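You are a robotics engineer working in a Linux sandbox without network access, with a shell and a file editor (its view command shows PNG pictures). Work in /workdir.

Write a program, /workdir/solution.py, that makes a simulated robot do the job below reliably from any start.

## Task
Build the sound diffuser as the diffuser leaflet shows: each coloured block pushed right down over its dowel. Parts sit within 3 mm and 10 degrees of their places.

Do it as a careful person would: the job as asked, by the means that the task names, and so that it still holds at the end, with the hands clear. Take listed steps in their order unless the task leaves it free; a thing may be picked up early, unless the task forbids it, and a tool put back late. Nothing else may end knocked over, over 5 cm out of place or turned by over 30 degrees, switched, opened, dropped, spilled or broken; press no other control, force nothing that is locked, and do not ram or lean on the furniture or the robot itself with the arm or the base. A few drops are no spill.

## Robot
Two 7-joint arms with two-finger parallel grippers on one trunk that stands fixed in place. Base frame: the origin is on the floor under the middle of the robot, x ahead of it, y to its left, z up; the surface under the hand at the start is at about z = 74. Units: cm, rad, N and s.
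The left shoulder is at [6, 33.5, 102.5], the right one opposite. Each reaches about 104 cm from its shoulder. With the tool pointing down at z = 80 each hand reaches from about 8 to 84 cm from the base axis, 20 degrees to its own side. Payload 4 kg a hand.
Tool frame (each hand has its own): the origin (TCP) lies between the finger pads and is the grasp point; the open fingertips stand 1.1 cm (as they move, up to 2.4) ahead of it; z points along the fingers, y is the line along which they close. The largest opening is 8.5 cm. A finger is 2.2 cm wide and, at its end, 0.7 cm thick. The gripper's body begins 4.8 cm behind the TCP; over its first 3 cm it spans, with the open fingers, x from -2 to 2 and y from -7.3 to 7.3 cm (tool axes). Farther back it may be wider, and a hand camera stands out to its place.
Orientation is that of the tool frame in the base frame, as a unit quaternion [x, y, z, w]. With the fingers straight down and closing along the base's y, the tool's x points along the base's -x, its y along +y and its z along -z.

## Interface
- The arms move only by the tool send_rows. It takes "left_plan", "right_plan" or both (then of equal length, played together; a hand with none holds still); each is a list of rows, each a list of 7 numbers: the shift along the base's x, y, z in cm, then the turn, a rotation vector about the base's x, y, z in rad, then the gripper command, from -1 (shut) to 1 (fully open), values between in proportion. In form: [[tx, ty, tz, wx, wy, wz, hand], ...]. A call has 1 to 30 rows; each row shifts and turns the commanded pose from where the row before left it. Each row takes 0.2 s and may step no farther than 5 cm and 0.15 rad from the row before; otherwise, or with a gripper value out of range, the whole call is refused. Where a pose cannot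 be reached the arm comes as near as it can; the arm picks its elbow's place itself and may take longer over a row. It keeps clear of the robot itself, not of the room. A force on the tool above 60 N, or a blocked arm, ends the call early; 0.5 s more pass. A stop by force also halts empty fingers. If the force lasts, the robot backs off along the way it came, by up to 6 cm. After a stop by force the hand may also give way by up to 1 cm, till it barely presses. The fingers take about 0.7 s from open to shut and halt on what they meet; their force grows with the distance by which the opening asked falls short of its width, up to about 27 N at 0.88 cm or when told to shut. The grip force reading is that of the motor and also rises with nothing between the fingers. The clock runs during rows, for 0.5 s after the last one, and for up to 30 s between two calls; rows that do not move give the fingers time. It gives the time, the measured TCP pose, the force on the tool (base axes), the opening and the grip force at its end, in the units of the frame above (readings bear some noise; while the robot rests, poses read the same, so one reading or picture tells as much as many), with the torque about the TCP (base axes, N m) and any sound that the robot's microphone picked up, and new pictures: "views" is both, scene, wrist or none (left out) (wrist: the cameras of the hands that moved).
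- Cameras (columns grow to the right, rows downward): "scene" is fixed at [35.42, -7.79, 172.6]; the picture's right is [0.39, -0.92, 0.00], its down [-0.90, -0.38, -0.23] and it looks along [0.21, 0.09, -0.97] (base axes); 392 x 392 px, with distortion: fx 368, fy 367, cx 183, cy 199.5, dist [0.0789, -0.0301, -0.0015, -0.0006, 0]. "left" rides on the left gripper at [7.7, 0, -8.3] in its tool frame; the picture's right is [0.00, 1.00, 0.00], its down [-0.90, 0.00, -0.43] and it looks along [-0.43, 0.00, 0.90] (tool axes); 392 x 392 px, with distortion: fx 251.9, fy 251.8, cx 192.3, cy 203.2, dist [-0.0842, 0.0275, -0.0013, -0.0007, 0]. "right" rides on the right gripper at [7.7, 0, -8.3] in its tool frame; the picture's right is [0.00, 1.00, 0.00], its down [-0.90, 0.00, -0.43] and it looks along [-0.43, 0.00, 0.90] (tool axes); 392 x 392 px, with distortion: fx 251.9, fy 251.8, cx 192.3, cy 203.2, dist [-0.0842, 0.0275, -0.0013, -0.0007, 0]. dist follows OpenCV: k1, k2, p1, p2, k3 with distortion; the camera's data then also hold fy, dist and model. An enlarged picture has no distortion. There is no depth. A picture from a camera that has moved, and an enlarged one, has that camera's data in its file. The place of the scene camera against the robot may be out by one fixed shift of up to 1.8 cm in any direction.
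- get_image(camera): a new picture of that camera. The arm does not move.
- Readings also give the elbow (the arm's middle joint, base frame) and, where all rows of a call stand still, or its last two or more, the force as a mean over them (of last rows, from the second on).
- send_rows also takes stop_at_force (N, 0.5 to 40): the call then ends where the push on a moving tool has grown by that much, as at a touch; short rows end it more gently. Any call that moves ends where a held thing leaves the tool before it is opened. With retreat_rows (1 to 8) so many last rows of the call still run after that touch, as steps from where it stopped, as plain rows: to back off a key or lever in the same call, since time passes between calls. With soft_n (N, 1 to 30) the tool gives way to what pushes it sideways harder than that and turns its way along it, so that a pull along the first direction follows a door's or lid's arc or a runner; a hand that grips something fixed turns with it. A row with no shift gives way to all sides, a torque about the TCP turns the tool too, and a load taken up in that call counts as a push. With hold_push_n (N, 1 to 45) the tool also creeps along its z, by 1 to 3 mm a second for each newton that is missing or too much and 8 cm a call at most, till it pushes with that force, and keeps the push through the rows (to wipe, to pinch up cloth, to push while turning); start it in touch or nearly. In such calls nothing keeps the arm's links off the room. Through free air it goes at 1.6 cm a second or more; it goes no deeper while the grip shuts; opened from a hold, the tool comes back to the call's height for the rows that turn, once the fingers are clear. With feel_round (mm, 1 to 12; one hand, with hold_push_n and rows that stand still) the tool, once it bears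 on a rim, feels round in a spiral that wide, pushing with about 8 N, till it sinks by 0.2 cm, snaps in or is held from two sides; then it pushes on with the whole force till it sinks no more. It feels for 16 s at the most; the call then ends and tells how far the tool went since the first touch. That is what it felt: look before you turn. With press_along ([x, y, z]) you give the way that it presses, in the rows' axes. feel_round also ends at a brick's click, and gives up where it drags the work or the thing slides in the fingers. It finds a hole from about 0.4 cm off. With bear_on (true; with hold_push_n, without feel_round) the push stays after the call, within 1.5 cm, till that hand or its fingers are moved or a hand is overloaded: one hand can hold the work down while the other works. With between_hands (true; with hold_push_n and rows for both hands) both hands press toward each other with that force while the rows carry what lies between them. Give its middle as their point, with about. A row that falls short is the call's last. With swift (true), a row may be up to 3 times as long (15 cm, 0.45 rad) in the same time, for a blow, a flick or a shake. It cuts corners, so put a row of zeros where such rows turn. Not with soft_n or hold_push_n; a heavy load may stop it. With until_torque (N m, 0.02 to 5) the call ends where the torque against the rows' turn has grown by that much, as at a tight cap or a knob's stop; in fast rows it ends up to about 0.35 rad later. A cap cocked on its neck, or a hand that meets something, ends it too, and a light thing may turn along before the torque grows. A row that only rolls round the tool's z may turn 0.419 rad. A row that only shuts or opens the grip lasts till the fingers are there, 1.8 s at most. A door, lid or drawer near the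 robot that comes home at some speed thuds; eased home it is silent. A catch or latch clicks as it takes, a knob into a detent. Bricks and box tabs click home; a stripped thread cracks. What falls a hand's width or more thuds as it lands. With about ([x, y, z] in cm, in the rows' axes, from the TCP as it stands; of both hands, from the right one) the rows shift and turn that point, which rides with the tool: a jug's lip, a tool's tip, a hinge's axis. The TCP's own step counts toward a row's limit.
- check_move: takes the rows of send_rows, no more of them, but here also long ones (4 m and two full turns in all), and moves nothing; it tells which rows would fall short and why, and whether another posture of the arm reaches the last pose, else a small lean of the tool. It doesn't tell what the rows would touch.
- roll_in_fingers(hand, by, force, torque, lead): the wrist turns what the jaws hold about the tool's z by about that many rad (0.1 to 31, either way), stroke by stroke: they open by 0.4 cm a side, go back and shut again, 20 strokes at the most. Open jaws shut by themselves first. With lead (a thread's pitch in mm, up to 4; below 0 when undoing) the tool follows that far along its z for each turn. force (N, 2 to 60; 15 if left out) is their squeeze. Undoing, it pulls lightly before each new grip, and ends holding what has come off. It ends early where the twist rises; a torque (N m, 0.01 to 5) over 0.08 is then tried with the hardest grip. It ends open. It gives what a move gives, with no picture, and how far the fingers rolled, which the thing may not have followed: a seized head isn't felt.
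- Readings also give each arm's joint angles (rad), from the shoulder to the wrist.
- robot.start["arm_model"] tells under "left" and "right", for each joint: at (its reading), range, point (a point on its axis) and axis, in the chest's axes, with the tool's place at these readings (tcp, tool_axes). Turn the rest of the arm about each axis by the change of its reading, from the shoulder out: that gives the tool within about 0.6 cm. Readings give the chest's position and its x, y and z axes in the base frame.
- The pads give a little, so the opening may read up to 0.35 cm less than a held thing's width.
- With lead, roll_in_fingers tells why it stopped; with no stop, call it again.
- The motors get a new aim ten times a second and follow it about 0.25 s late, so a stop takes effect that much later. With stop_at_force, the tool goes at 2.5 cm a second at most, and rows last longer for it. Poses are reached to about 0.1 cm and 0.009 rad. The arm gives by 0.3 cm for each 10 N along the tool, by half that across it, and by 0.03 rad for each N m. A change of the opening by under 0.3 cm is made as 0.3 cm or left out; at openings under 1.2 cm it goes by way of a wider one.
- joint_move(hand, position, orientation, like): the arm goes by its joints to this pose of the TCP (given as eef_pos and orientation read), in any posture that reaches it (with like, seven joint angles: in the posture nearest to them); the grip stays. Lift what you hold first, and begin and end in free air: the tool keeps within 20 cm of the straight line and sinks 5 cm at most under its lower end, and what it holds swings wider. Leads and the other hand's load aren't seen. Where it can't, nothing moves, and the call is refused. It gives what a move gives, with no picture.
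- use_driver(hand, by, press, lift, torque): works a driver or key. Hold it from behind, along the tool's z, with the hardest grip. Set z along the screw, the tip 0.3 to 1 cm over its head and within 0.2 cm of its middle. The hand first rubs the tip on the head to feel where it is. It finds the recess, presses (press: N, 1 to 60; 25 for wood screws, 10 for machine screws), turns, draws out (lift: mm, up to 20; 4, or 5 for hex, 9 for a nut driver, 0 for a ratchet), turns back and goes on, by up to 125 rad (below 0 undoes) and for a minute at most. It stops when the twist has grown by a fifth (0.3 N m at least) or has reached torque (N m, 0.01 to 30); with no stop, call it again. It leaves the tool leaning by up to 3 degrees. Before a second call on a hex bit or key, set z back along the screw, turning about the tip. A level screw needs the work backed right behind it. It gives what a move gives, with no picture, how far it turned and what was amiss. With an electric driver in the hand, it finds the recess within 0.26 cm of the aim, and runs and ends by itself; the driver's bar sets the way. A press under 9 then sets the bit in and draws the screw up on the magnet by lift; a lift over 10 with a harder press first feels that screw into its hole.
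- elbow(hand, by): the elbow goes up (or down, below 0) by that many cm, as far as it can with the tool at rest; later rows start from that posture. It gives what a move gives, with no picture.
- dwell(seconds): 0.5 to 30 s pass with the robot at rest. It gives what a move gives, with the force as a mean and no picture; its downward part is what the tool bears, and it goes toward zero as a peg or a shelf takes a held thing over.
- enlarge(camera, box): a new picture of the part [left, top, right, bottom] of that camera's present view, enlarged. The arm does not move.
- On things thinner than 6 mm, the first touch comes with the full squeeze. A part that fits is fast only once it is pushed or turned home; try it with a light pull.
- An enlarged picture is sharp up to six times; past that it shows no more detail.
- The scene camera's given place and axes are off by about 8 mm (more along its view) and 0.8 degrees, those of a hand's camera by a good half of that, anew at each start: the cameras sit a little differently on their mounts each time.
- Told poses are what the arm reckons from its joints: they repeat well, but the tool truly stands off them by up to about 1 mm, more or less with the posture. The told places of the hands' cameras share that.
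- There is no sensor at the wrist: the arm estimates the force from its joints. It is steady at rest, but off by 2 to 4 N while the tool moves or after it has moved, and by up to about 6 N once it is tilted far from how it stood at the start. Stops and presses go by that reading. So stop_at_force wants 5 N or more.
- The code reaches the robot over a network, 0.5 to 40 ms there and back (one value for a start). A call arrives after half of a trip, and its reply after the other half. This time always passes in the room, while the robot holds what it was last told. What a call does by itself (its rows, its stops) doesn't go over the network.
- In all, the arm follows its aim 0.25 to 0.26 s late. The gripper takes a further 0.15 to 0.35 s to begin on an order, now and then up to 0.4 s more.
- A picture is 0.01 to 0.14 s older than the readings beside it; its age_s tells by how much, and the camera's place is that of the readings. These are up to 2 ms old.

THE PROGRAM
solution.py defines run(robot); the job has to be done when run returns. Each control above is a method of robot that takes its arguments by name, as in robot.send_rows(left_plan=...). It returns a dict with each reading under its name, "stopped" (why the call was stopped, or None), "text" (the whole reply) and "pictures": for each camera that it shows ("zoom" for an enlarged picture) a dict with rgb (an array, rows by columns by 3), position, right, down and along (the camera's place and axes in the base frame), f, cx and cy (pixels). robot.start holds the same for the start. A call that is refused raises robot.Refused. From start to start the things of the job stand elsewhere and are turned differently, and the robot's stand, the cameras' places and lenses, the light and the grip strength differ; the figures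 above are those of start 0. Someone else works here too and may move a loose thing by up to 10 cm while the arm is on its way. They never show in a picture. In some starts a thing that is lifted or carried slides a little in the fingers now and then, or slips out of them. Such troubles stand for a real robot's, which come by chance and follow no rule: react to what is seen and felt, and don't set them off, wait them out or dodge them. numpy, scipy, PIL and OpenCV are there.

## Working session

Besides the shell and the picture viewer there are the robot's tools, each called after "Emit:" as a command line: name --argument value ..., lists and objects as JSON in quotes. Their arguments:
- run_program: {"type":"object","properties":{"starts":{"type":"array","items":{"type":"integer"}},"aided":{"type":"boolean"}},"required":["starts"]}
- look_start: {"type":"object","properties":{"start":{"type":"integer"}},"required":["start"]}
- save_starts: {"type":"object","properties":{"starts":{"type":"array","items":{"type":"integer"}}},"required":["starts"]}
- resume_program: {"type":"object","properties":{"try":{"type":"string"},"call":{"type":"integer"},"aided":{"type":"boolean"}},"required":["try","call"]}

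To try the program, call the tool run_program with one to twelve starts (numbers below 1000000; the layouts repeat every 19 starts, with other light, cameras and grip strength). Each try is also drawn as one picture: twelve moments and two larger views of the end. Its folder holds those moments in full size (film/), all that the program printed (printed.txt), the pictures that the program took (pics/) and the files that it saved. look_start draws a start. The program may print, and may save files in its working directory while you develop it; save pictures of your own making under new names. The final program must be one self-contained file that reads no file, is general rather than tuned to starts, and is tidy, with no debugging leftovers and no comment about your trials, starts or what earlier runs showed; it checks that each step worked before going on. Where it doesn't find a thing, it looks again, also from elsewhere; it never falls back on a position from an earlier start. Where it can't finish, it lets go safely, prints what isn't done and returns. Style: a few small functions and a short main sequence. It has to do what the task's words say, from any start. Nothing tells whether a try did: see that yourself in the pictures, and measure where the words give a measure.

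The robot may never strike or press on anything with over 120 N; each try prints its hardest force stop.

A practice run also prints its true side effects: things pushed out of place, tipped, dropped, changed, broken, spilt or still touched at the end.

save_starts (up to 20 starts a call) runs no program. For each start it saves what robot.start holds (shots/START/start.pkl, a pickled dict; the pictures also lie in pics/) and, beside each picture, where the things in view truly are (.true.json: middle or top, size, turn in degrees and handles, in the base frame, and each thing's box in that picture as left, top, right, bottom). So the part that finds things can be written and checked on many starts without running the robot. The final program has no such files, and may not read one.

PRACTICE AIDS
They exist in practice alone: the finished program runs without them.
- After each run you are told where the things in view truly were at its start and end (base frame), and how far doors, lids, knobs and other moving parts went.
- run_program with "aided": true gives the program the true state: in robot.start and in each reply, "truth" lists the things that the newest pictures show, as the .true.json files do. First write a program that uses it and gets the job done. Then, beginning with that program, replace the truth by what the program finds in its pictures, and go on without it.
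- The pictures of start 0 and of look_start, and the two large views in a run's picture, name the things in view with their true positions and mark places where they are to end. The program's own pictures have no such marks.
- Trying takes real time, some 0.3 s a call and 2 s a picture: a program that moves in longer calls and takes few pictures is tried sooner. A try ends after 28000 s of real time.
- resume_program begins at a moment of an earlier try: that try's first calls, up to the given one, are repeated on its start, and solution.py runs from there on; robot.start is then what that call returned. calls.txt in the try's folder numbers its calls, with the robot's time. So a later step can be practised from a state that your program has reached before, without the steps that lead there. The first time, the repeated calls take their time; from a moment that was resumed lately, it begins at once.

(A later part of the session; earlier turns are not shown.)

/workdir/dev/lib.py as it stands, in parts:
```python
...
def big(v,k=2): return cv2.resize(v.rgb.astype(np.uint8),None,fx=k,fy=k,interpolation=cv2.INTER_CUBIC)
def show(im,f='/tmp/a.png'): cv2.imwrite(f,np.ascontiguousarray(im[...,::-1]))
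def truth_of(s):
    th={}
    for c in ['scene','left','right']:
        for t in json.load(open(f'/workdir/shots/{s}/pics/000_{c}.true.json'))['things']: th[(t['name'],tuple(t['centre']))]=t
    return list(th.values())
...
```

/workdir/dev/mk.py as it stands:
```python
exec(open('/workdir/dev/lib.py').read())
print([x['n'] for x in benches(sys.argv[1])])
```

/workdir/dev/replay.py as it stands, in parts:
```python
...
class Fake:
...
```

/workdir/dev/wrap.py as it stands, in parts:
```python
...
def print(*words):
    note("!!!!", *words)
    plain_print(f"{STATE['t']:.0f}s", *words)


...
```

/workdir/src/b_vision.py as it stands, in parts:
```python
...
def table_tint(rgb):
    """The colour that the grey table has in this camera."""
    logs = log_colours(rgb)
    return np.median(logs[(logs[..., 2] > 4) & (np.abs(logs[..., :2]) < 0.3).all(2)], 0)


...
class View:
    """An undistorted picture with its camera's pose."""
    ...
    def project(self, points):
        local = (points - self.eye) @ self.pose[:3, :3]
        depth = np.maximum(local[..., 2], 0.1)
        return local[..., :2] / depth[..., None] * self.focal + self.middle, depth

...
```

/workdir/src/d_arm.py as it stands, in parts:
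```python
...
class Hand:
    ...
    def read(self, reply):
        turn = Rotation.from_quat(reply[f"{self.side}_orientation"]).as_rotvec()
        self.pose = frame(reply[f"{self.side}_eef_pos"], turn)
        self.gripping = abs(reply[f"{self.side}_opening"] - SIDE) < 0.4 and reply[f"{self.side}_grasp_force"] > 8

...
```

```bash
cd /workdir && ls; ls runs 2>/dev/null | tail -5; cat dev/lib.py | head -60
```

```text
dev
mont.py
pics
runs
shots
solution.py
src
src_v1
src_v2
src_v3
start0
019_start50
019_start51
019_start52
019_start53
019_start54
import sys,time,json,pickle,glob,os
exec(''.join(open(f).read() for f in sorted(glob.glob('/workdir/src/[a-z]_*.py'))+['/workdir/dev/wrap.py']))
STATE['out']=sys.stdout; print=plain_print
np.set_printoptions(suppress=True,precision=3,linewidth=200)
def yaw(p): return np.degrees(np.arctan2(p[1,0],p[0,0]))
def maps(v):
    pal=np.array([[255,220,0],[255,0,0],[0,200,200],[255,255,255],[160,90,30],[60,0,120]],float)
    c=np.einsum('khw,kc->hwc',v.colours,pal).clip(0,255)
    e=np.dstack([(v.edges.min(0)==0)*255.]*3)
    return np.hstack([v.rgb,c,e]).astype(np.uint8)
def draw(im,v,shape,pose,col=(0,255,0),k=2):
    P=placed(pose,shape.points); f=((turned(pose,shape.faces)*(v.eye-P)[:,None]).sum(2)>0).any(1)&v.locate(P)[3]
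    for u in v.project(P[f])[0]: cv2.circle(im,tuple(np.round((u+.5)*k-.5).astype(int).tolist()),1,col,-1)
def big(v,k=2): return cv2.resize(v.rgb.astype(np.uint8),None,fx=k,fy=k,interpolation=cv2.INTER_CUBIC)
def show(im,f='/tmp/a.png'): cv2.imwrite(f,np.ascontiguousarray(im[...,::-1]))
def truth_of(s):
    th={}
    for c in ['scene','left','right']:
        for t in json.load(open(f'/workdir/shots/{s}/pics/000_{c}.true.json'))['things']: th[(t['name'],tuple(t['centre']))]=t
    return list(th.values())
sys.path.insert(0,'/workdir/dev')
from replay import snapshots,folder
class R: pass
def restore(sn):
    b=Bench.__new__(Bench); b.board=Board(); b.board.pose=sn['board']; b.board.seated={c:Block(*k) for c,k in sn['seated'].items()}
    b.loose=[Block(*k) for k in sn['loose']]; b.stand=[Box(*x) for x in sn['stand']]; b.plan=sn['plan']
    h=Hand.__new__(Hand); h.pose,h.mount,h.tint,h.opening,h.side=sn['pose'],sn['mount'],sn['tint'],sn['opening'],sn['side']; h.load=sn['load'] and Block(sn['load'][0],sn['load'][1].copy())
    STATE['truth']=sn['truth'] or []; STATE['n']=sn['n']
    return b,h,View(sn['pic'],h.tint,h.mount).hidden_by(carried(h.pose,hand_boxes(SIDE if h.load else h.opening)))
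def tile(ims,cols):
    ims=list(ims); ims+=[ims[0]*0]*(-len(ims)%cols)
    return np.vstack([np.hstack(ims[i:i+cols]) for i in range(0,len(ims),cols)])
from replay import benches
def bench_at(run,n):
    B=benches(run); s=[x for x in B if x['n']<=n][-1]; r=R(); r.start=B[0]['start']; b=Bench(r)
    b.board.pose=s['board']; b.board.seated={c:Block(*k) for c,k in s['seated'].items()}; b.stand=[Box(*x) for x in s['stand']]; b.plan=s['plan']; b.extent=s['extent']; b.bad_grasps=s['bad']
    for c,p,sv,lo in s['loose']: k=Block(c,p); k.surveyed,k.looked_over=sv,lo; b.loose.append(k)
    for h,a in zip(b.hands,s['aims']): h.aim=a; h.can_reach=lambda g:True
    return b
def desc(k): return f"{k.colour}{k.pose[:3,3].round(1)} ax{k.pose[:3,2].round(1)}"
def mdesc(m): return f"{m.cost:.1f} {m.hand and m.hand.side} {desc(m.block)} -> {m.cell or (m.goal is not None and (m.goal[:3,3].round(),m.goal[2,2].round(1)))} blockers {[desc(k) for k in m.blockers]}"
```

```bash
cd /workdir && for s in 23 46 47 48 49 50 51 52 53 54; do echo == $s; cat runs/019_start$s/printed.txt; done; ls runs/019_start50; grep -n "MOVE\|!!!!\|DRAG\|STOP" runs/019_start50/notes.txt | head -60
```

```text
== 23
108s the yellow block slipped out of the fingers
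181s the yellow block slipped out of the fingers
371s the red block slipped out of the fingers
524s the teal block slipped out of the fingers
677s the teal block slipped out of the fingers
880s the white block slipped out of the fingers
1001s the white block slipped out of the fingers
1300s the diffuser is built
done 1300.5 cpu 197 calls 746
== 46
256s the red block slipped out of the fingers
556s the white block slipped out of the fingers
674s the diffuser is built
done 674.5 cpu 72 calls 410
== 47
390s the teal block slipped out of the fingers
465s the teal block slipped out of the fingers
764s the diffuser is built
done 764.0 cpu 88 calls 439
== 48
158s the yellow block slipped out of the fingers
236s the fingers missed the red block
558s the white block slipped out of the fingers
821s the diffuser is built
done 820.8 cpu 97 calls 489
== 49
76s the yellow block slipped out of the fingers
220s the yellow block slipped out of the fingers
305s the red block slipped out of the fingers
410s the red block slipped out of the fingers
494s the red block slipped out of the fingers
562s the red block slipped out of the fingers
935s the diffuser is built
done 934.8 cpu 128 calls 557
== 50
90s the yellow block slipped out of the fingers
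418s the teal block slipped out of the fingers
629s the white block slipped out of the fingers
775s the fingers met something above the white block
897s the diffuser is built
done 897.4 cpu 94 calls 541
== 51
77s the yellow block slipped out of the fingers
269s the red block slipped out of the fingers
326s the red block slipped out of the fingers
486s the red block slipped out of the fingers
624s the teal block slipped out of the fingers
970s the diffuser is built
done 969.5 cpu 124 calls 593
== 52
326s the red block slipped out of the fingers
485s the red block slipped out of the fingers
726s the teal block slipped out of the fingers
1177s the diffuser is built
done 1176.7 cpu 173 calls 673
== 53
77s the yellow block slipped out of the fingers
153s the yellow block slipped out of the fingers
404s the teal block slipped out of the fingers
531s the teal block slipped out of the fingers
584s the teal block slipped out of the fingers
1074s the diffuser is built
done 1074.1 cpu 132 calls 651
== 54
121s the yellow block slipped out of the fingers
519s the white block slipped out of the fingers
649s the diffuser is built
done 648.8 cpu 67 calls 403
calls.txt
extra.pkl
film
film.png
log.pkl
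notes.txt
pics
printed.txt
solution.py
42:  44   74.6 MOVE left yellow (3, 0) 1.1 0
49:  52   90.0    STOP CHAOS: the held thing left the tool
50:  52   90.0 !!!! the yellow block slipped out of the fingers
90:  78  126.1 MOVE left yellow (3, 0) 0.6 0
99:  94  154.8 MOVE left yellow (2, 2) 1.0 10
108: 110  177.8 MOVE right yellow (0, 3) 2.7 0
117: 127  207.2 MOVE right yellow (1, 1) 4.6 0
128: 144  242.0 MOVE right red (3, 3) 0.5 0
139: 160  263.8 MOVE right red (0, 0) 1.0 10
153: 181  292.9 MOVE right red (1, 2) 1.4 10
175: 219  344.6 MOVE left red (2, 1) 1.4 0
185: 236  373.9 MOVE left teal (2, 0) 1.3 10
195: 252  399.9 MOVE right teal (3, 2) 1.5 0
201: 262  417.7    STOP CHAOS: the held thing left the tool
202: 262  417.7 !!!! the teal block slipped out of the fingers
226: 288  452.5 MOVE right teal (1, 3) 2.4 10
235: 304  481.0 MOVE right teal (0, 1) 7.4 20
247: 324  512.0    STOP stopped in row 13 (right hand): the arm was blocked (arm near the robot's body); the commanded pose is now the
250: 326  516.3 MOVE left teal (3, 2) 11.4 45
257: 342  546.9 MOVE right white (2, 3) 3.2 10
266: 359  578.4 MOVE left white (1, 0) 3.7 20
277: 381  617.5 MOVE left white (0, 2) 5.7 30
280: 389  628.9    STOP CHAOS: the held thing left the tool
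281: 389  628.9 !!!! the white block slipped out of the fingers
301: 415  669.3 MOVE right white (0, 2) 5.1 20
315: 440  716.1 MOVE left white None 19.5 125
319: 469  766.4 MOVE right white (3, 1) 11.9 45
321: 475  775.2 !!!! the fingers met something above the white block
343: 505  824.4 MOVE left white (3, 1) 12.7 55
369: 540  897.4 !!!! the diffuser is built
```

View /workdir/start0/pics/000_scene.png

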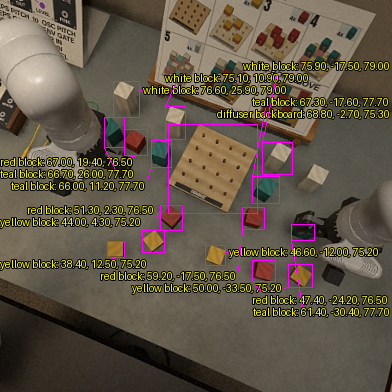

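```bash
cd /workdir && sed -n 233,256p runs/019_start50/notes.txt | cut -c1-220; echo ...; sed -n 299,369p runs/019_start50/notes.txt | cut -c1-200; cat dev/calls.py
```

```text
 304  481.0 board [ 0.018  0.037 -0.001] s0.83 v0.64 at [ 55.38 -10.73  75.21] 178.6 | d [ 0.08  0.17 -0.09] tilt0
 304  481.0 cell (1, 3) [-0.013 -0.005 -0.084 -0.    -0.003 -0.011] s0.90 v0.99 at [ 57.28 -17.75  78.87] 178.0 | t [ 0.08  0.15 -0.03] tilt0
 304  481.0 MOVE right teal (0, 1) 7.4 20
 307  486.3 recheck teal [-0.11 -0.15 -0.01] s0.86 v1.00 at [73.66  2.93 77.75] 37.6 | t [0.06 0.13 0.05] tilt0
 307  486.3 recheck white [-0.07 -0.16 -0.01] s0.64 v0.69 at [78.02 -4.92 79.  ] 62.8 | w [0.12 0.08 0.  ] tilt0
 307  486.3 recheck white [-0.05 -0.16 -0.  ] s0.73 v1.00 at [74.75 11.57 79.  ] 67.3 | w [ 0.05  0.17 -0.  ] tilt0
 307  486.3 hole teal 1 0.012 0.97
 314  498.0 load [-0.004  0.098  0.039  0.    -0.001 -0.   ] s0.72 v0.92 at [61.82 -9.44 84.85] 88.4 | t [ 0.12  0.16 -0.05] tilt1
 314  498.0 board [-0.037 -0.045 -0.001] s0.76 v0.61 at [ 55.35 -10.77  75.18] 178.5 | d [ 0.05  0.13 -0.12] tilt0
 316  504.3 lowered -0.04 [ 0.06   0.029 -5.981 -0.001  0.004 -0.002]
 320  508.4 board [ 0.002 -0.019  0.   ] s0.74 v0.72 at [ 55.35 -10.79  75.2 ] 178.5 | d [ 0.05  0.11 -0.1 ] tilt0
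 320  508.4 cell (0, 1) [-0.041 -0.007 -0.057 -0.    -0.    -0.002] s0.87 v0.61 at [61.6  -9.57 78.89] 178.4 | t [ 0.1   0.13 -0.01] tilt0
 321  508.4    CHECK right hand would fall short: row 4, 5, 6 (row 4: joint 4 at its end (1 is at the shoulder); short by 10.2 cm and 0.367 rad; another posture of the arm reaches the last pose)
 322  508.4    CHECK right hand would fall short: row 4 (row 4: joint 4 at its end (1 is at the shoulder); short by 9.1 cm and 0.14 rad; another posture of the arm reaches the last pose)
 324  512.0    STOP stopped in row 13 (right hand): the arm was blocked (arm near the robot's body); the commanded pose is now the
 325  512.7 end teal s0.91 v1.00 at [38.76 -9.84 75.96] -23.4 | t [ 0.06  0.16 -0.04] tilt90
 325  512.7 hole teal -1 0.756 0.78
 326  516.3 MOVE left teal (3, 2) 11.4 45
 329  521.5 recheck teal [-0.07 -0.12  0.01] s0.89 v1.00 at [38.69 -9.95 75.99] 144.6 | t [-0.01  0.05 -0.01] tilt90
 336  536.1 load [-0.127 -0.045  0.093  0.    -0.017 -0.   ] s0.81 v0.86 at [ 49.24 -13.42  85.26] -1.4 | t [ 0.14 -0.02 -0.04] tilt0
 336  536.1 board [-0.035 -0.15   0.005] s0.80 v0.69 at [ 55.31 -10.94  75.2 ] 178.8 | d [ 0.01 -0.04 -0.1 ] tilt0
 338  542.6 lowered 0.02 [ 0.108  0.003 -6.203 -0.002 -0.001 -0.005]
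 342  546.9 board [-0.004 -0.016  0.001] s0.83 v0.75 at [ 55.31 -10.96  75.22] 178.8 | d [ 0.01 -0.06 -0.08] tilt0
 342  546.9 cell (3, 2) [ 0.092  0.001 -0.025 -0.003 -0.003  0.003] s0.88 v1.00 at [ 49.08 -13.62  78.93] 179.0 | t [ 0.08 -0.02  0.03] tilt0
...
 415  669.3 cell (3, 1) [-0.038  0.108  0.024 -0.    -0.     0.014] s0.10 v0.05 at [49.15 -9.11 80.22] 179.3 | y [-0.05 -3.81  3.82] tilt0
 415  669.3 recheck white [-0.12 -0.11  0.01] s0.84 v0.96 at [ 78.79 -13.08  76.  ] -20.2 | w [0.09 0.12 0.  ] tilt90
 415  669.3 MOVE right white (0, 2) 5.1 20
 418  674.0 recheck white [-0.14 -0.09  0.01] s0.83 v1.00 at [ 78.12 -22.38  79.  ] 18.7 | w [ 0.12  0.12 -0.  ] tilt0
 418  674.0 recheck white [0.01 0.02 0.  ] s0.84 v0.80 at [ 78.81 -13.06  76.01] -1.1 | w [0.11 0.14 0.01] tilt90
 418  674.0 hole white 1 0.009 0.96
 425  687.2 load [ 0.028  0.11  -0.001 -0.003 -0.002 -0.001] s0.78 v0.94 at [ 61.8  -13.68  88.6 ] 88.3 | w [0.1  0.22 0.  ] tilt0
 425  687.2 board [-0.012  0.004  0.001] s0.69 v0.72 at [ 55.4  -10.77  75.2 ] 178.6 | d [ 0.1   0.13 -0.1 ] tilt0
 427  694.2 lowered 1.2 [ 0.065  0.018 -7.205 -0.003  0.002  0.004]
 430  696.8 load [-0.003 -0.014 -0.05   0.     0.001  0.   ] s0.79 v0.93 at [ 61.64 -13.72  88.53] 88.8 | w [0.14 0.18 0.03] tilt0
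 430  696.8 board [-0.011 -0.002  0.001] s0.70 v0.71 at [ 55.39 -10.77  75.19] 178.7 | d [ 0.09  0.13 -0.11] tilt0
 432  704.6 lowered 0.04 [-0.028  0.028 -8.378  0.     0.001  0.005]
 436  708.6 board [-0.026  0.007 -0.003] s0.71 v0.75 at [ 55.36 -10.76  75.19] 178.5 | d [ 0.06  0.14 -0.11] tilt0
 436  708.6 cell (0, 2) [ 0.013  0.068  0.089 -0.001  0.     0.008] s0.80 v0.54 at [ 61.56 -13.65  80.29] 178.9 | w [0.06 0.25 0.09] tilt0
 439  712.8 end white s0.69 v0.98 at [ 78.8  -13.08  76.06] -2.0 | w [0.1  0.12 0.06] tilt90
 439  712.8 hole white 1 0.749 0.66
 440  716.1 MOVE left white None 19.5 125
 443  722.1 recheck white [-0.07 -0.24 -0.  ] s0.94 v0.91 at [ 78.74 -13.3   76.02] -5.1 | w [ 0.04 -0.1   0.02] tilt90
 450  736.1 load [-2.15  -0.037  1.183 -0.    -0.184 -0.   ] s0.59 v0.87 at [50.87 12.4  87.04] 30.9 | w [ 0.47  0.1  -0.36] tilt116
 468  761.9 recheck white [-0.4  -0.26 -0.  ] s0.80 v1.00 at [49.6  11.74 75.99] 84.5 | w [ 0.2   0.04 -0.01] tilt90
 469  766.4 MOVE right white (3, 1) 11.9 45
 472  772.0 recheck white [-0.12  0.19 -0.  ] s0.71 v1.00 at [49.49 11.93 76.  ] 36.1 | w [0.09 0.23 0.  ] tilt90
 475  775.2 !!!! the fingers met something above the white block
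 482  783.7 scene board s0.79 v1.00 at [ 55.37 -10.79  75.16] 178.4 | d [ 0.07  0.11 -0.14] tilt0
 485  792.0 board [-0.004 -0.122  0.002] s0.80 v1.00 at [ 55.38 -10.8   75.2 ] 178.5 | d [ 0.08  0.1  -0.1 ] tilt0
 489  799.4 found white lean 90 s0.81 v1.00 at [43.33  5.81 76.  ] 149.4 | w [0.03 0.21 0.  ] tilt90
 489  799.4 found white lean 90 s0.68 v0.68 at [85.19 54.99 76.  ] 110.1 | w [41.89 49.39 -0.  ] tilt90
 489  799.4 found white lean 90 s0.62 v0.61 at [85.11 56.31 76.  ] 165.3 | w [41.81 50.71 -0.  ] tilt90
 489  799.4 found white lean 90 s0.66 v0.46 at [66.28 52.77 76.  ] -131.4 | w [22.98 47.17  0.  ] tilt90
 489  799.4 found white lean 90 s0.56 v0.84 at [85.12 51.5  76.  ] 175.2 | r [23.42 57.1  -1.7 ] tilt0
 489  799.4 found white lean 90 s0.52 v0.96 at [85.13 47.5  76.  ] -165.9 | r [23.43 53.1  -1.7 ] tilt0
 489  799.4 found white lean 90 s0.47 v1.00 at [85.14 44.8  76.  ] -178.5 | r [23.44 50.4  -1.7 ] tilt0
 489  799.4 found white lean 90 s0.47 v0.87 at [85.14 49.94 76.  ] 25.3 | r [23.44 55.54 -1.7 ] tilt0
 489  799.4 found white lean 0 s0.44 v0.78 at [85.59 45.58 79.  ] 4.8 | r [23.89 51.18  1.3 ] tilt0
 489  799.4 found white lean 90 s0.50 v0.47 at [66.15 52.25 76.  ] 61.2 | w [22.85 46.65  0.  ] tilt90
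 489  799.4 found white lean 90 s0.41 v0.72 at [86.17 51.2  76.  ] 101.2 | r [24.47 56.8  -1.7 ] tilt0
 489  799.4 found white lean 0 s0.41 v0.90 at [85.24 42.1  79.  ] 16.4 | r [23.54 47.7   1.3 ] tilt0
 489  799.4 found white lean 90 s0.41 v0.61 at [68.52 53.2  76.  ] -169.1 | w [25.22 47.6  -0.  ] tilt90
 489  799.4 found white lean 0 s0.40 v0.64 at [85.43 48.3  79.  ] 16.2 | r [23.73 53.9   1.3 ] tilt0
 489  799.4 found white lean 0 s0.42 v0.48 at [84.85 53.21 79.  ] 11.8 | w [41.55 47.61  3.  ] tilt90
 501  812.7 cell (3, 1) [-0.068  0.011 -0.113  0.    -0.001 -0.025] s0.08 v0.36 at [49.09 -9.24 80.09] 177.1 | y [-0.11 -3.94  3.69] tilt0
 501  812.7 recheck white [ 0.07 -0.29  0.01] s0.89 v1.00 at [43.4   5.52 75.99] 101.6 | w [ 0.1  -0.08 -0.01] tilt90
 504  820.6 end white s0.87 v1.00 at [43.42  5.55 76.02] -33.0 | w [ 0.12 -0.05  0.02] tilt90
 504  820.6 hole white 1 0.022 0.67
 505  824.4 MOVE left white (3, 1) 12.7 55
 508  829.3 recheck white [-0.02 -0.    0.  ] s0.85 v1.00 at [43.38  5.51 75.99] 48.3 | w [ 0.08 -0.09 -0.01] tilt90
 515  844.3 load [ 0.103 -0.063  0.013 -0.002 -0.002 -0.005] s0.75 v0.88 at [49.22 -9.49 89.29] -91.3 | w [ 0.12 -0.09  0.09] tilt1
 515  844.3 board [-0.038 -0.16  -0.003] s0.84 v0.40 at [ 55.34 -10.96  75.19] 178.3 | d [ 0.04 -0.06 -0.11] tilt0
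 517  851.7 lowered 1.24 [ 0.065 -0.093 -7.828  0.002  0.001  0.   ]
 520  854.3 load [-0.035  0.009 -0.008  0.    -0.002  0.   ] s0.79 v0.90 at [49.09 -9.47 88.6 ] -91.7 | w [ 0.09 -0.07 -0.  ] tilt0
 520  854.3 board [-0.031  0.019  0.003] s0.84 v0.42 at [ 55.31 -10.94  75.22] 178.5 | d [ 0.01 -0.04 -0.08] tilt0
 522  862.2 lowered 0.06 [ 0.036 -0.037 -8.354 -0.003 -0.003  0.002]
 526  866.3 board [ 0.006 -0.058  0.004] s0.82 v0.46 at [ 55.32 -11.    75.21] 178.7 | d [ 0.02 -0.1  -0.09] tilt0
 526  866.3 cell (3, 1) [ 0.016 -0.013  0.085  0.001  0.002  0.002] s0.86 v0.81 at [49.1  -9.48 80.28] 178.8 | w [ 0.   -0.08  0.08] tilt0
 539  882.5 cell (0, 0) [ 0.058  0.17  -0.052 -0.     0.001 -0.008] s0.89 v0.40 at [61.76 -5.41 77.65] 178.2 | r [ 0.06  0.19 -0.05] tilt0
 539  882.5 cell (0, 1) [ 0.016  0.186 -0.043 -0.001 -0.001 -0.006] s0.87 v0.64 at [61.62 -9.57 78.91] 178.4 | t [0.12 0.13 0.01] tilt0
 539  882.5 cell (0, 2) [ 0.042  0.218  0.009 -0.001 -0.001  0.006] s0.80 v0.51 at [ 61.56 -13.71  80.21] 179.0 | w [0.06 0.19 0.01] tilt0
 539  882.5 cell (0, 3) [ 0.026  0.161 -0.009 -0.     0.     0.022] s0.84 v0.10 at [ 61.45 -17.94  76.44] 180.0 | y [0.15 0.16 0.04] tilt0
 539  882.5 cell (1, 0) [ 0.074  0.182  0.017  0.    -0.001  0.023] s0.76 v0.68 at [57.6  -5.3  80.22] -180.0 | w [0.1  0.1  0.02] tilt0
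 539  882.5 cell (1, 1) [ 0.065  0.185  0.03  -0.     0.     0.002] s0.78 v0.18 at [57.5  -9.47 76.48] 178.8 | y [0.1  0.13 0.08] tilt0
 539  882.5 cell (1, 2) [ 0.036  0.171 -0.04  -0.001 -0.     0.002] s0.89 v0.46 at [ 57.38 -13.66  77.66] 178.8 | r [ 0.08  0.14 -0.04] tilt0
 539  882.5 cell (1, 3) [-0.02   0.198 -0.057 -0.001  0.001 -0.009] s0.87 v0.42 at [ 57.23 -17.81  78.89] 178.2 | t [ 0.03  0.09 -0.01] tilt0
 539  882.5 cell (2, 0) [ 0.108  0.171 -0.056 -0.    -0.001  0.026] s0.89 v0.44 at [53.46 -5.22 78.89] -179.8 | t [ 0.06  0.18 -0.01] tilt0
 539  882.5 cell (2, 1) [ 0.1    0.232 -0.059 -0.     0.     0.009] s0.80 v0.33 at [53.36 -9.33 77.64] 179.2 | r [ 0.06  0.17 -0.06] tilt0
 539  882.5 cell (2, 2) [ 0.044  0.248  0.009 -0.    -0.    -0.001] s0.70 v0.15 at [ 53.21 -13.49  76.46] 178.7 | y [0.11 0.11 0.06] tilt0
 539  882.5 cell (2, 3) [ 0.013  0.196 -0.012 -0.002 -0.    -0.002] s0.79 v0.57 at [ 53.09 -17.72  80.19] 178.6 | y [-0.01 -4.12  3.79] tilt0
 539  882.5 cell (3, 0) [ 0.097  0.208 -0.01  -0.    -0.     0.022] s0.80 v0.35 at [49.28 -5.09 76.44] 179.9 | y [0.08 0.21 0.04] tilt0
 539  882.5 cell (3, 1) [ 0.053  0.176 -0.007 -0.003  0.001 -0.003] s0.76 v0.70 at [49.14 -9.3  80.19] 178.5 | w [ 0.04  0.1  -0.01] tilt0
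 539  882.5 cell (3, 2) [ 0.01   0.171 -0.084  0.     0.002 -0.009] s0.80 v0.35 at [ 49.   -13.47  78.87] 178.2 | t [ 0.    0.13 -0.03] tilt0
 539  882.5 cell (3, 3) [ 0.034  0.178 -0.114 -0.    -0.    -0.007] s0.81 v0.16 at [ 48.93 -17.64  77.59] 178.3 | r [ 0.03  0.06 -0.11] tilt0
 540  897.4 !!!! the diffuser is built
import pickle,numpy as np,sys,glob
from scipy.spatial.transform import Rotation
r,s=sys.argv[1].split(':'); L=pickle.load(open(glob.glob('runs/%03d_start%s/log.pkl'%(int(r),s))[0],'rb'))
for i in range(int(sys.argv[2]),int(sys.argv[3])+1):
    n,a,r=L[i]; k=[k for k in a if k.endswith('_plan')]
    if n=='check_move': print(i,n,r['text'][:140]); continue
    s=k[0][:-5] if k else a.get('hand')
    if not s: print(i,n); continue
    p=a.get(s+'_plan'); R=Rotation.from_quat(r[s+'_orientation']).as_matrix()
    print(i,s[0],n[:4],p and (len(p),np.sum(p,0)[:6].round(1).tolist(),round(p[0][6],1)), np.round(r[s+'_eef_pos'],1), 'z',R[:,2].round(2),'x',R[:,0].round(1),np.round(r[s+'_joint angles'],1), (r.get('stopped') or '')[:50])
```

```bash
cd /workdir && grep -h "STOP" runs/01[6-9]_start*/notes.txt | grep -v CHAOS | cut -c13-130 | sed 's/row [0-9]*/row N/' | sort | uniq -c | sort -rn | head -20; grep -c "arm near the robot" runs/01[6-9]_start*/notes.txt | grep -v ":0"
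```

```text
     15    STOP stopped in row N (left hand): the held thing left the tool; the commanded pose is now the measured one
     13    STOP stopped in row N (right hand): the held thing left the tool; the commanded pose is now the measured one
      1    STOP stopped in row N (right hand): the arm was blocked (arm near the robot's body); the commanded pose is now the
runs/019_start50/notes.txt:1
```

```bash
cd /workdir && cat > dev/found.py <<'E'
import glob,re,numpy as np,collections
rows=[]
for f in sorted(glob.glob('runs/01[5-9]_start*/notes.txt')):
    L=open(f).read().splitlines(); first=None
    for l in L:
        m=re.match(r'\s*(\d+)\s+([\d.]+) found (\w+) lean (\d+) s([\d.]+) v([\d.]+) at \[([^\]]*)\]',l)
        if not m: continue
        n=int(m[1]); first=first or n
        p=np.array(m[7].split(),float)
        rows.append((f[5:16],n,n==first,m[3],int(m[4]),float(m[5]),float(m[6]),p))
g=collections.defaultdict(list)
for r in rows:
    if r[2]: g[r[0]].append(r)
for k,v in g.items():
    out=[]
    for c in ['yellow','red','teal','white']:
        w=[r for r in v if r[3]==c]
        out.append(f"{c[0]} {min(r[5] for r in w[:4]):.2f}/{min(r[6] for r in w[:4]):.1f} n{len(w[:4])}"+(f" next {w[4][5]:.2f}@{w[4][7][:2].round()}" if len(w)>4 else ''))
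    ys=[r[7][1] for c in ['yellow','red','teal','white'] for r in [q for q in v if q[3]==c][:4]]
    print(k,' | '.join(out),'y',round(min(ys)),round(max(ys)))
E
python dev/found.py
```

```text
015_start13 y 0.76/1.0 n4 | r 0.78/1.0 n4 | t 0.85/1.0 n4 | w 0.71/0.9 n4 next 0.48@[85. 48.] y -33 27
016_start21 y 0.76/1.0 n4 | r 0.84/1.0 n4 | t 0.89/1.0 n4 | w 0.70/1.0 n4 next 0.50@[85. 57.] y -31 31
016_start24 y 0.73/1.0 n4 | r 0.78/1.0 n4 | t 0.87/1.0 n4 | w 0.66/1.0 n4 next 0.53@[85. 57.] y -30 29
016_start26 y 0.76/1.0 n4 | r 0.83/1.0 n4 | t 0.87/1.0 n4 | w 0.76/0.8 n4 y -37 29
016_start27 y 0.82/1.0 n4 | r 0.77/1.0 n4 | t 0.80/1.0 n4 | w 0.75/1.0 n4 next 0.57@[90. 57.] y -26 23
016_start28 y 0.79/1.0 n4 | r 0.81/1.0 n4 | t 0.80/1.0 n4 | w 0.76/1.0 n4 next 0.47@[ 85. -57.] y -17 39
016_start29 y 0.77/1.0 n4 | r 0.79/1.0 n4 | t 0.83/1.0 n4 | w 0.72/1.0 n4 next 0.47@[85. 49.] y -31 27
016_start30 y 0.77/1.0 n4 | r 0.84/1.0 n4 | t 0.88/1.0 n4 | w 0.77/1.0 n4 y -40 22
016_start31 y 0.85/1.0 n4 | r 0.83/1.0 n4 | t 0.87/1.0 n4 | w 0.73/1.0 n4 y -37 14
016_start32 y 0.70/1.0 n4 | r 0.81/1.0 n4 | t 0.87/1.0 n4 | w 0.69/1.0 n4 next 0.48@[86. 55.] y -33 27
016_start33 y 0.81/1.0 n4 | r 0.81/1.0 n4 | t 0.86/1.0 n4 | w 0.66/0.8 n4 next 0.65@[90. 54.] y -33 24
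017_start20 y 0.76/1.0 n4 | r 0.82/1.0 n4 | t 0.85/1.0 n4 | w 0.80/1.0 n4 y -34 24
017_start22 y 0.77/1.0 n4 | r 0.81/1.0 n4 | t 0.85/1.0 n4 | w 0.65/1.0 n4 y -37 20
017_start23 y 0.77/1.0 n4 | r 0.77/1.0 n4 | t 0.81/1.0 n4 | w 0.67/1.0 n4 next 0.51@[86. 50.] y -29 26
017_start34 y 0.81/1.0 n4 | r 0.85/1.0 n4 | t 0.83/1.0 n4 | w 0.81/1.0 n4 next 0.53@[ 24. -22.] y -23 32
017_start35 y 0.79/1.0 n4 | r 0.85/1.0 n4 | t 0.78/1.0 n4 | w 0.79/1.0 n4 y -33 31
017_start36 y 0.81/1.0 n4 | r 0.75/1.0 n4 | t 0.88/0.9 n4 | w 0.72/0.9 n4 y -28 25
017_start37 y 0.81/1.0 n2 | r 0.84/1.0 n4 | t 0.66/1.0 n4 | w 0.76/1.0 n4 next 0.43@[85. 51.] y -33 29
017_start38 y 0.81/1.0 n4 next 0.40@[53. 44.] | r 0.79/1.0 n4 | t 0.86/1.0 n4 | w 0.74/1.0 n4 next 0.53@[88. 46.] y -33 26
018_start22 y 0.77/1.0 n4 | r 0.80/1.0 n4 | t 0.85/1.0 n4 | w 0.65/1.0 n4 y -37 20
018_start23 y 0.77/1.0 n4 | r 0.77/1.0 n4 | t 0.80/1.0 n4 | w 0.64/1.0 n4 next 0.51@[86. 50.] y -29 26
018_start36 y 0.81/1.0 n4 | r 0.75/1.0 n4 | t 0.87/0.9 n4 | w 0.72/0.9 n4 y -28 25
018_start39 y 0.71/1.0 n4 | r 0.80/1.0 n4 | t 0.84/1.0 n4 | w 0.75/1.0 n4 y -34 24
018_start40 y 0.79/1.0 n4 | r 0.82/1.0 n4 | t 0.84/1.0 n4 | w 0.70/1.0 n4 next 0.54@[85. 57.] y -31 31
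018_start41 y 0.77/1.0 n4 | r 0.83/1.0 n4 | t 0.87/1.0 n4 | w 0.54/1.0 n4 next 0.53@[ 83. -29.] y -37 20
018_start42 y 0.75/1.0 n4 | r 0.79/1.0 n4 | t 0.86/1.0 n4 | w 0.78/1.0 n4 next 0.44@[85. 49.] y -29 26
018_start43 y 0.79/1.0 n4 | r 0.83/1.0 n4 | t 0.84/1.0 n4 | w 0.76/1.0 n4 y -30 29
018_start44 y 0.80/1.0 n4 | r 0.80/1.0 n4 | t 0.87/1.0 n4 | w 0.78/1.0 n4 next 0.45@[85. 54.] y -34 27
018_start45 y 0.83/1.0 n4 | r 0.83/1.0 n4 | t 0.88/1.0 n4 | w 0.79/0.9 n4 y -36 29
019_start23 y 0.77/1.0 n4 | r 0.77/1.0 n4 | t 0.80/1.0 n4 | w 0.65/1.0 n4 next 0.51@[86. 50.] y -29 26
019_start46 y 0.78/1.0 n4 | r 0.80/1.0 n4 | t 0.84/1.0 n4 | w 0.65/1.0 n4 next 0.47@[93. 47.] y -26 23
019_start47 y 0.78/1.0 n4 | r 0.84/1.0 n4 | t 0.88/1.0 n4 | w 0.73/1.0 n4 next 0.42@[85. 60.] y -17 39
019_start48 y 0.79/1.0 n4 | r 0.77/1.0 n4 | t 0.79/1.0 n4 | w 0.69/1.0 n4 y -32 27
019_start49 y 0.71/1.0 n4 | r 0.79/1.0 n4 | t 0.87/1.0 n4 | w 0.71/1.0 n4 next 0.54@[85. 58.] y -40 22
019_start50 y 0.83/1.0 n4 | r 0.83/1.0 n4 | t 0.89/1.0 n4 | w 0.68/0.9 n4 next 0.64@[85. 55.] y -37 14
019_start51 y 0.78/1.0 n4 | r 0.79/1.0 n4 | t 0.86/1.0 n4 | w 0.77/0.8 n4 next 0.50@[ 74. -19.] y -33 27
019_start52 y 0.83/1.0 n4 | r 0.82/1.0 n4 | t 0.87/1.0 n4 | w 0.65/1.0 n4 y -33 24
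019_start53 y 0.77/1.0 n4 | r 0.80/1.0 n4 | t 0.85/1.0 n4 | w 0.75/1.0 n4 next 0.58@[ 24. -21.] y -23 32
019_start54 y 0.76/1.0 n4 | r 0.80/1.0 n4 | t 0.85/1.0 n4 | w 0.75/1.0 n4 next 0.50@[88. 47.] y -33 31
```

```bash
cd /workdir && ls shots | tr '\n' ' '; cat > dev/dist.py <<'E'
exec(open('/workdir/dev/lib.py').read())
for s in range(19):
    try: T=truth_of(s)
    except Exception as e: print(s,e); continue
    b=[t for t in T if 'board' in t['name']][0]['centre']
    P=np.array([t['centre'] for t in T if 'block' in t['name']])
    print(s,len(P),np.round(b[:2]),'maxdist',np.linalg.norm(P[:,:2]-b[:2],axis=1).max().round(1),'x',P[:,0].min(),P[:,0].max(),'y',P[:,1].min(),P[:,1].max())
E
python dev/dist.py; grep -m3 "scene board\|found white" runs/019_start53/notes.txt;  grep "found white" runs/019_start53/notes.txt | head -7; ls runs/019_start53/pics | grep scene | head
```

```text
0 1 10 11 12 13 14 15 16 17 18 2 3 4 5 6 7 8 9 0 15 [69. -3.] maxdist 36.1 x 38.4 76.6 y -33.5 26.0
1 15 [56. -7.] maxdist 39.8 x 40.2 83.3 y -34.0 24.1
2 15 [48.  0.] maxdist 35.7 x 48.5 77.0 y -28.7 30.3
3 15 [ 68. -10.] maxdist 31.4 x 51.1 82.7 y -37.1 20.5
4 15 [67. -2.] maxdist 31.8 x 46.4 77.2 y -29.5 25.6
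5 15 [73. -3.] maxdist 37.7 x 38.5 76.8 y -30.2 28.8
6 15 [64. -1.] maxdist 35.8 x 42.2 78.7 y -34.1 27.1
7 15 [66. -1.] maxdist 30.8 x 44.1 77.5 y -26.7 29.4
8 15 [50. -0.] maxdist 36.1 x 46.9 78.7 y -25.9 22.5
9 15 [44. 10.] maxdist 46.4 x 45.7 82.4 y -17.0 39.0
10 15 [66. -1.] maxdist 32.2 x 44.6 77.1 y -28.1 26.5
11 15 [62. -6.] maxdist 30.6 x 44.8 77.4 y -31.2 21.8
12 15 [ 56. -11.] maxdist 29.5 x 40.3 78.0 y -35.1 13.9
13 15 [61. -3.] maxdist 30.5 x 43.6 76.7 y -33.1 27.1
14 15 [71. -5.] maxdist 31.9 x 47.9 82.1 y -33.4 23.4
15 15 [54.  4.] maxdist 33.8 x 47.0 83.7 y -23.2 31.6
16 15 [63. -1.] maxdist 32.3 x 42.2 77.5 y -28.9 30.6
17 15 [67.  0.] maxdist 32.5 x 42.6 78.5 y -28.3 24.8
18 15 [65. -2.] maxdist 34.9 x 39.7 77.7 y -33.3 28.9
   8    5.1 scene board s0.89 v1.00 at [53.34  6.5  77.26] -166.5 | d [-0.56  2.4   1.96] tilt0
  37   45.4 scene board s0.89 v1.00 at [53.98  4.28 75.18] -167.5 | d [ 0.08  0.18 -0.12] tilt0
  44   60.2 found white lean 0 s0.87 v1.00 at [78.22 24.81 79.  ] 2.2 | w [ 0.32  0.11 -0.  ] tilt0
  44   60.2 found white lean 0 s0.87 v1.00 at [78.22 24.81 79.  ] 2.2 | w [ 0.32  0.11 -0.  ] tilt0
  44   60.2 found white lean 0 s0.80 v1.00 at [ 80.21 -19.35  79.  ] 19.9 | t [6.81 3.85 1.3 ] tilt0
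  44   60.2 found white lean 0 s0.79 v1.00 at [83.84  7.55 79.  ] 78.5 | w [ 0.14  0.05 -0.  ] tilt0
  44   60.2 found white lean 0 s0.75 v1.00 at [80.05 -6.44 79.  ] 52.4 | w [-0.05 -0.04 -0.  ] tilt0
  44   60.2 found white lean 90 s0.58 v0.69 at [ 23.99 -21.35  76.  ] -77.2 | y [-32.91   0.75   0.8 ] tilt0
  44   60.2 found white lean 0 s0.51 v0.68 at [ 23.93 -18.14  79.  ] 8.1 | y [-32.57  -3.84   3.8 ] tilt0
  44   60.2 found white lean 90 s0.46 v1.00 at [90.66 57.39 76.  ] -112.2 | t [17.06 25.79 -1.7 ] tilt0
000_scene.json
000_scene.png
004_scene.json
004_scene.png
005_scene.json
005_scene.png
007_scene.json
007_scene.png
008_scene.json
008_scene.png
```

```bash
cd /workdir && cat > dev/dec.py <<'E'
exec(open('/workdir/dev/lib.py').read())
ims=[]
for run,pts in (('019_start53',[[24,-21.3,76]]),('019_start50',[[85.2,55,76],[66.3,52.8,76]])):
    L=pickle.load(open(f'runs/{run}/log.pkl','rb'))
    i=[k for k,(n,a,r) in enumerate(L) if n=='get_image'][2]
    pic=L[i][2]['pictures']['scene']; v=View(pic,table_tint(pic['rgb'])); im=big(v)
    for p in pts: cv2.circle(im,tuple((v.project(np.array([p]))[0][0]*2).astype(int).tolist()),25,(0,255,0),1)
    for x in (25,30):
        for y in range(-50,50,5): cv2.circle(im,tuple((v.project(np.array([[x,y,74.]]))[0][0]*2).astype(int).tolist()),2,(255,0,255),-1)
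    ims.append(im)
show(np.hstack(ims))
E
python dev/dec.py
```

```text
(no output)
```

View /tmp/a.png

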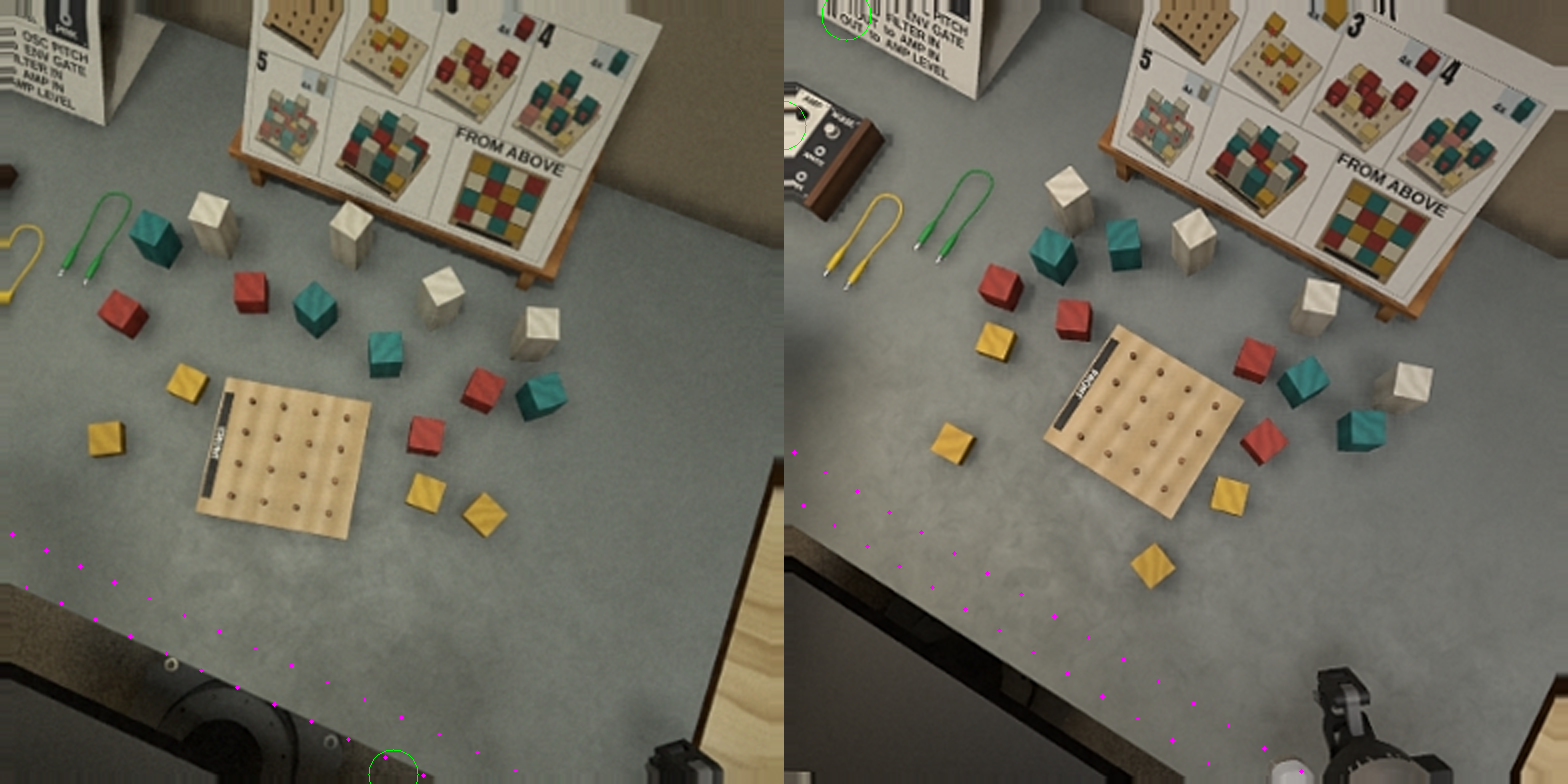

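```bash
cd /workdir && cp -r src src_v4 && cat dev/replay.py | head -80
```

```text
"""snapshots(run): replays a try with its own code and keeps the state at every hand look."""
import pickle,glob,copy,sys,os,numpy as np
class Fake:
    class Refused(Exception): pass
    def __init__(s,log): s.log,s.i,s.start=log,0,log[0][2]
    def __getattr__(s,name):
        def call(**a):
            s.i+=1
            if s.i>=len(s.log) or s.log[s.i][0]!=name: raise SystemExit(f'desync at {s.i} {name}')
            return s.log[s.i][2]
        return call
def folder(run): return glob.glob("/workdir/runs/%03d_start%s"%(int(str(run).split(":")[0]),(str(run).split(":")+["*"])[1]))[0]
def snapshots(run):
    d=folder(run)
    if os.path.exists(d+'/snaps.pkl'): return pickle.load(open(d+'/snaps.pkl','rb'))
    log=pickle.load(open(d+'/log.pkl','rb')); g={'__name__':'old'}; exec(open(d+'/solution.py').read(),g)
    g['STATE']['file']='/tmp/notes.txt'; g['CHAOS']=0; f=Fake(log); out=[]; B=[]
    init=g['Bench'].__init__
    def i2(s,r): init(s,r); B.append(s)
    g['Bench'].__init__=i2
    look=g['Hand'].look
    def l2(h,*a,**k):
        v=look(h,*a,**k); b=B[0]; r=log[f.i][2]
        out.append(dict(n=f.i,run=run,caller=sys._getframe(1).f_code.co_name,side=h.side,pose=h.pose.copy(),mount=h.mount.copy(),tint=h.tint,opening=h.opening,
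            load=h.load and (h.load.colour,h.load.pose.copy()),board=copy.copy(b.board.pose),seated={c:(k.colour,k.pose.copy()) for c,k in b.board.seated.items()},
            loose=[(k.colour,k.pose.copy()) for k in b.loose],stand=[tuple(x) for x in b.stand],plan=dict(b.plan),pic=r['pictures'][h.side],truth=r.get('truth')))
        return v
    g['Hand'].look=l2
    try: g['run'](f)
    except SystemExit as e: print(e)
    pickle.dump(out,open(d+'/snaps.pkl','wb')); return out
def benches(run):
    """The bench before each next_move of a try."""
    d=folder(run)
    if os.path.exists(d+'/benches.pkl'): return pickle.load(open(d+'/benches.pkl','rb'))
    log=pickle.load(open(d+'/log.pkl','rb')); g={'__name__':'old'}; exec(open(d+'/solution.py').read(),g)
    g['STATE']['file']='/tmp/notes_%s.txt'%os.getpid(); g['CHAOS']=0; f=Fake(log); out=[]; nm=g['next_move']
    def n2(b):
        out.append(dict(n=f.i,board=b.board.pose.copy(),seated={c:(k.colour,k.pose.copy()) for c,k in b.board.seated.items()},loose=[(k.colour,k.pose.copy(),k.surveyed,k.looked_over) for k in b.loose],
            stand=[tuple(x) for x in b.stand],plan=dict(b.plan),extent=list(b.extent),bad=list(b.bad_grasps),aims=[h.aim for h in b.hands],start={k:v for k,v in log[0][2].items()}if not out else None))
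        pickle.dump(out,open(d+'/benches.pkl','wb'))
        if len(sys.argv)>2 and sys.argv[0].endswith('mk.py') and f.i>int(sys.argv[2]): raise SystemExit
        return nm(b)
    g['next_move']=n2
    try: g['run'](f)
    except SystemExit as e: print(e)
    return out
```

```bash
cd /workdir && cat > dev/stock.py <<'E'
import sys,glob,pickle,os
sys.path.insert(0,'/workdir/dev')
from replay import Fake
def first(d):
    if os.path.exists(d+'/stock.pkl'): return
    log=pickle.load(open(d+'/log.pkl','rb')); g={'__name__':'old'}; exec(open(d+'/solution.py').read(),g)
    g['STATE']['file']='/tmp/notes_%s.txt'%os.getpid(); g['CHAOS']=0; f=Fake(log)
    def ab(b,views,tumbled):
        r=log[f.i][2]
        pickle.dump(dict(shift=b.shift,board=b.board.pose,stand=[tuple(x) for x in b.stand],tint=b.tint,pic=r['pictures']['scene'],truth=r['truth'],hands=[h.pose for h in b.hands]),open(d+'/stock.pkl','wb')); raise SystemExit
    g['add_blocks']=ab
    try: g['run'](f)
    except SystemExit as e: pass
if __name__=='__main__':
    from multiprocessing import Pool
    Pool(2).map(first,sorted(glob.glob('/workdir/runs/01[6-9]_start*')),1)
E
export OMP_NUM_THREADS=1 OPENBLAS_NUM_THREADS=1; time python dev/stock.py; ls runs/*/stock.pkl | wc -l
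```

```text
38
real	2m24.804s
user	4m41.194s
sys	0m4.278s
```

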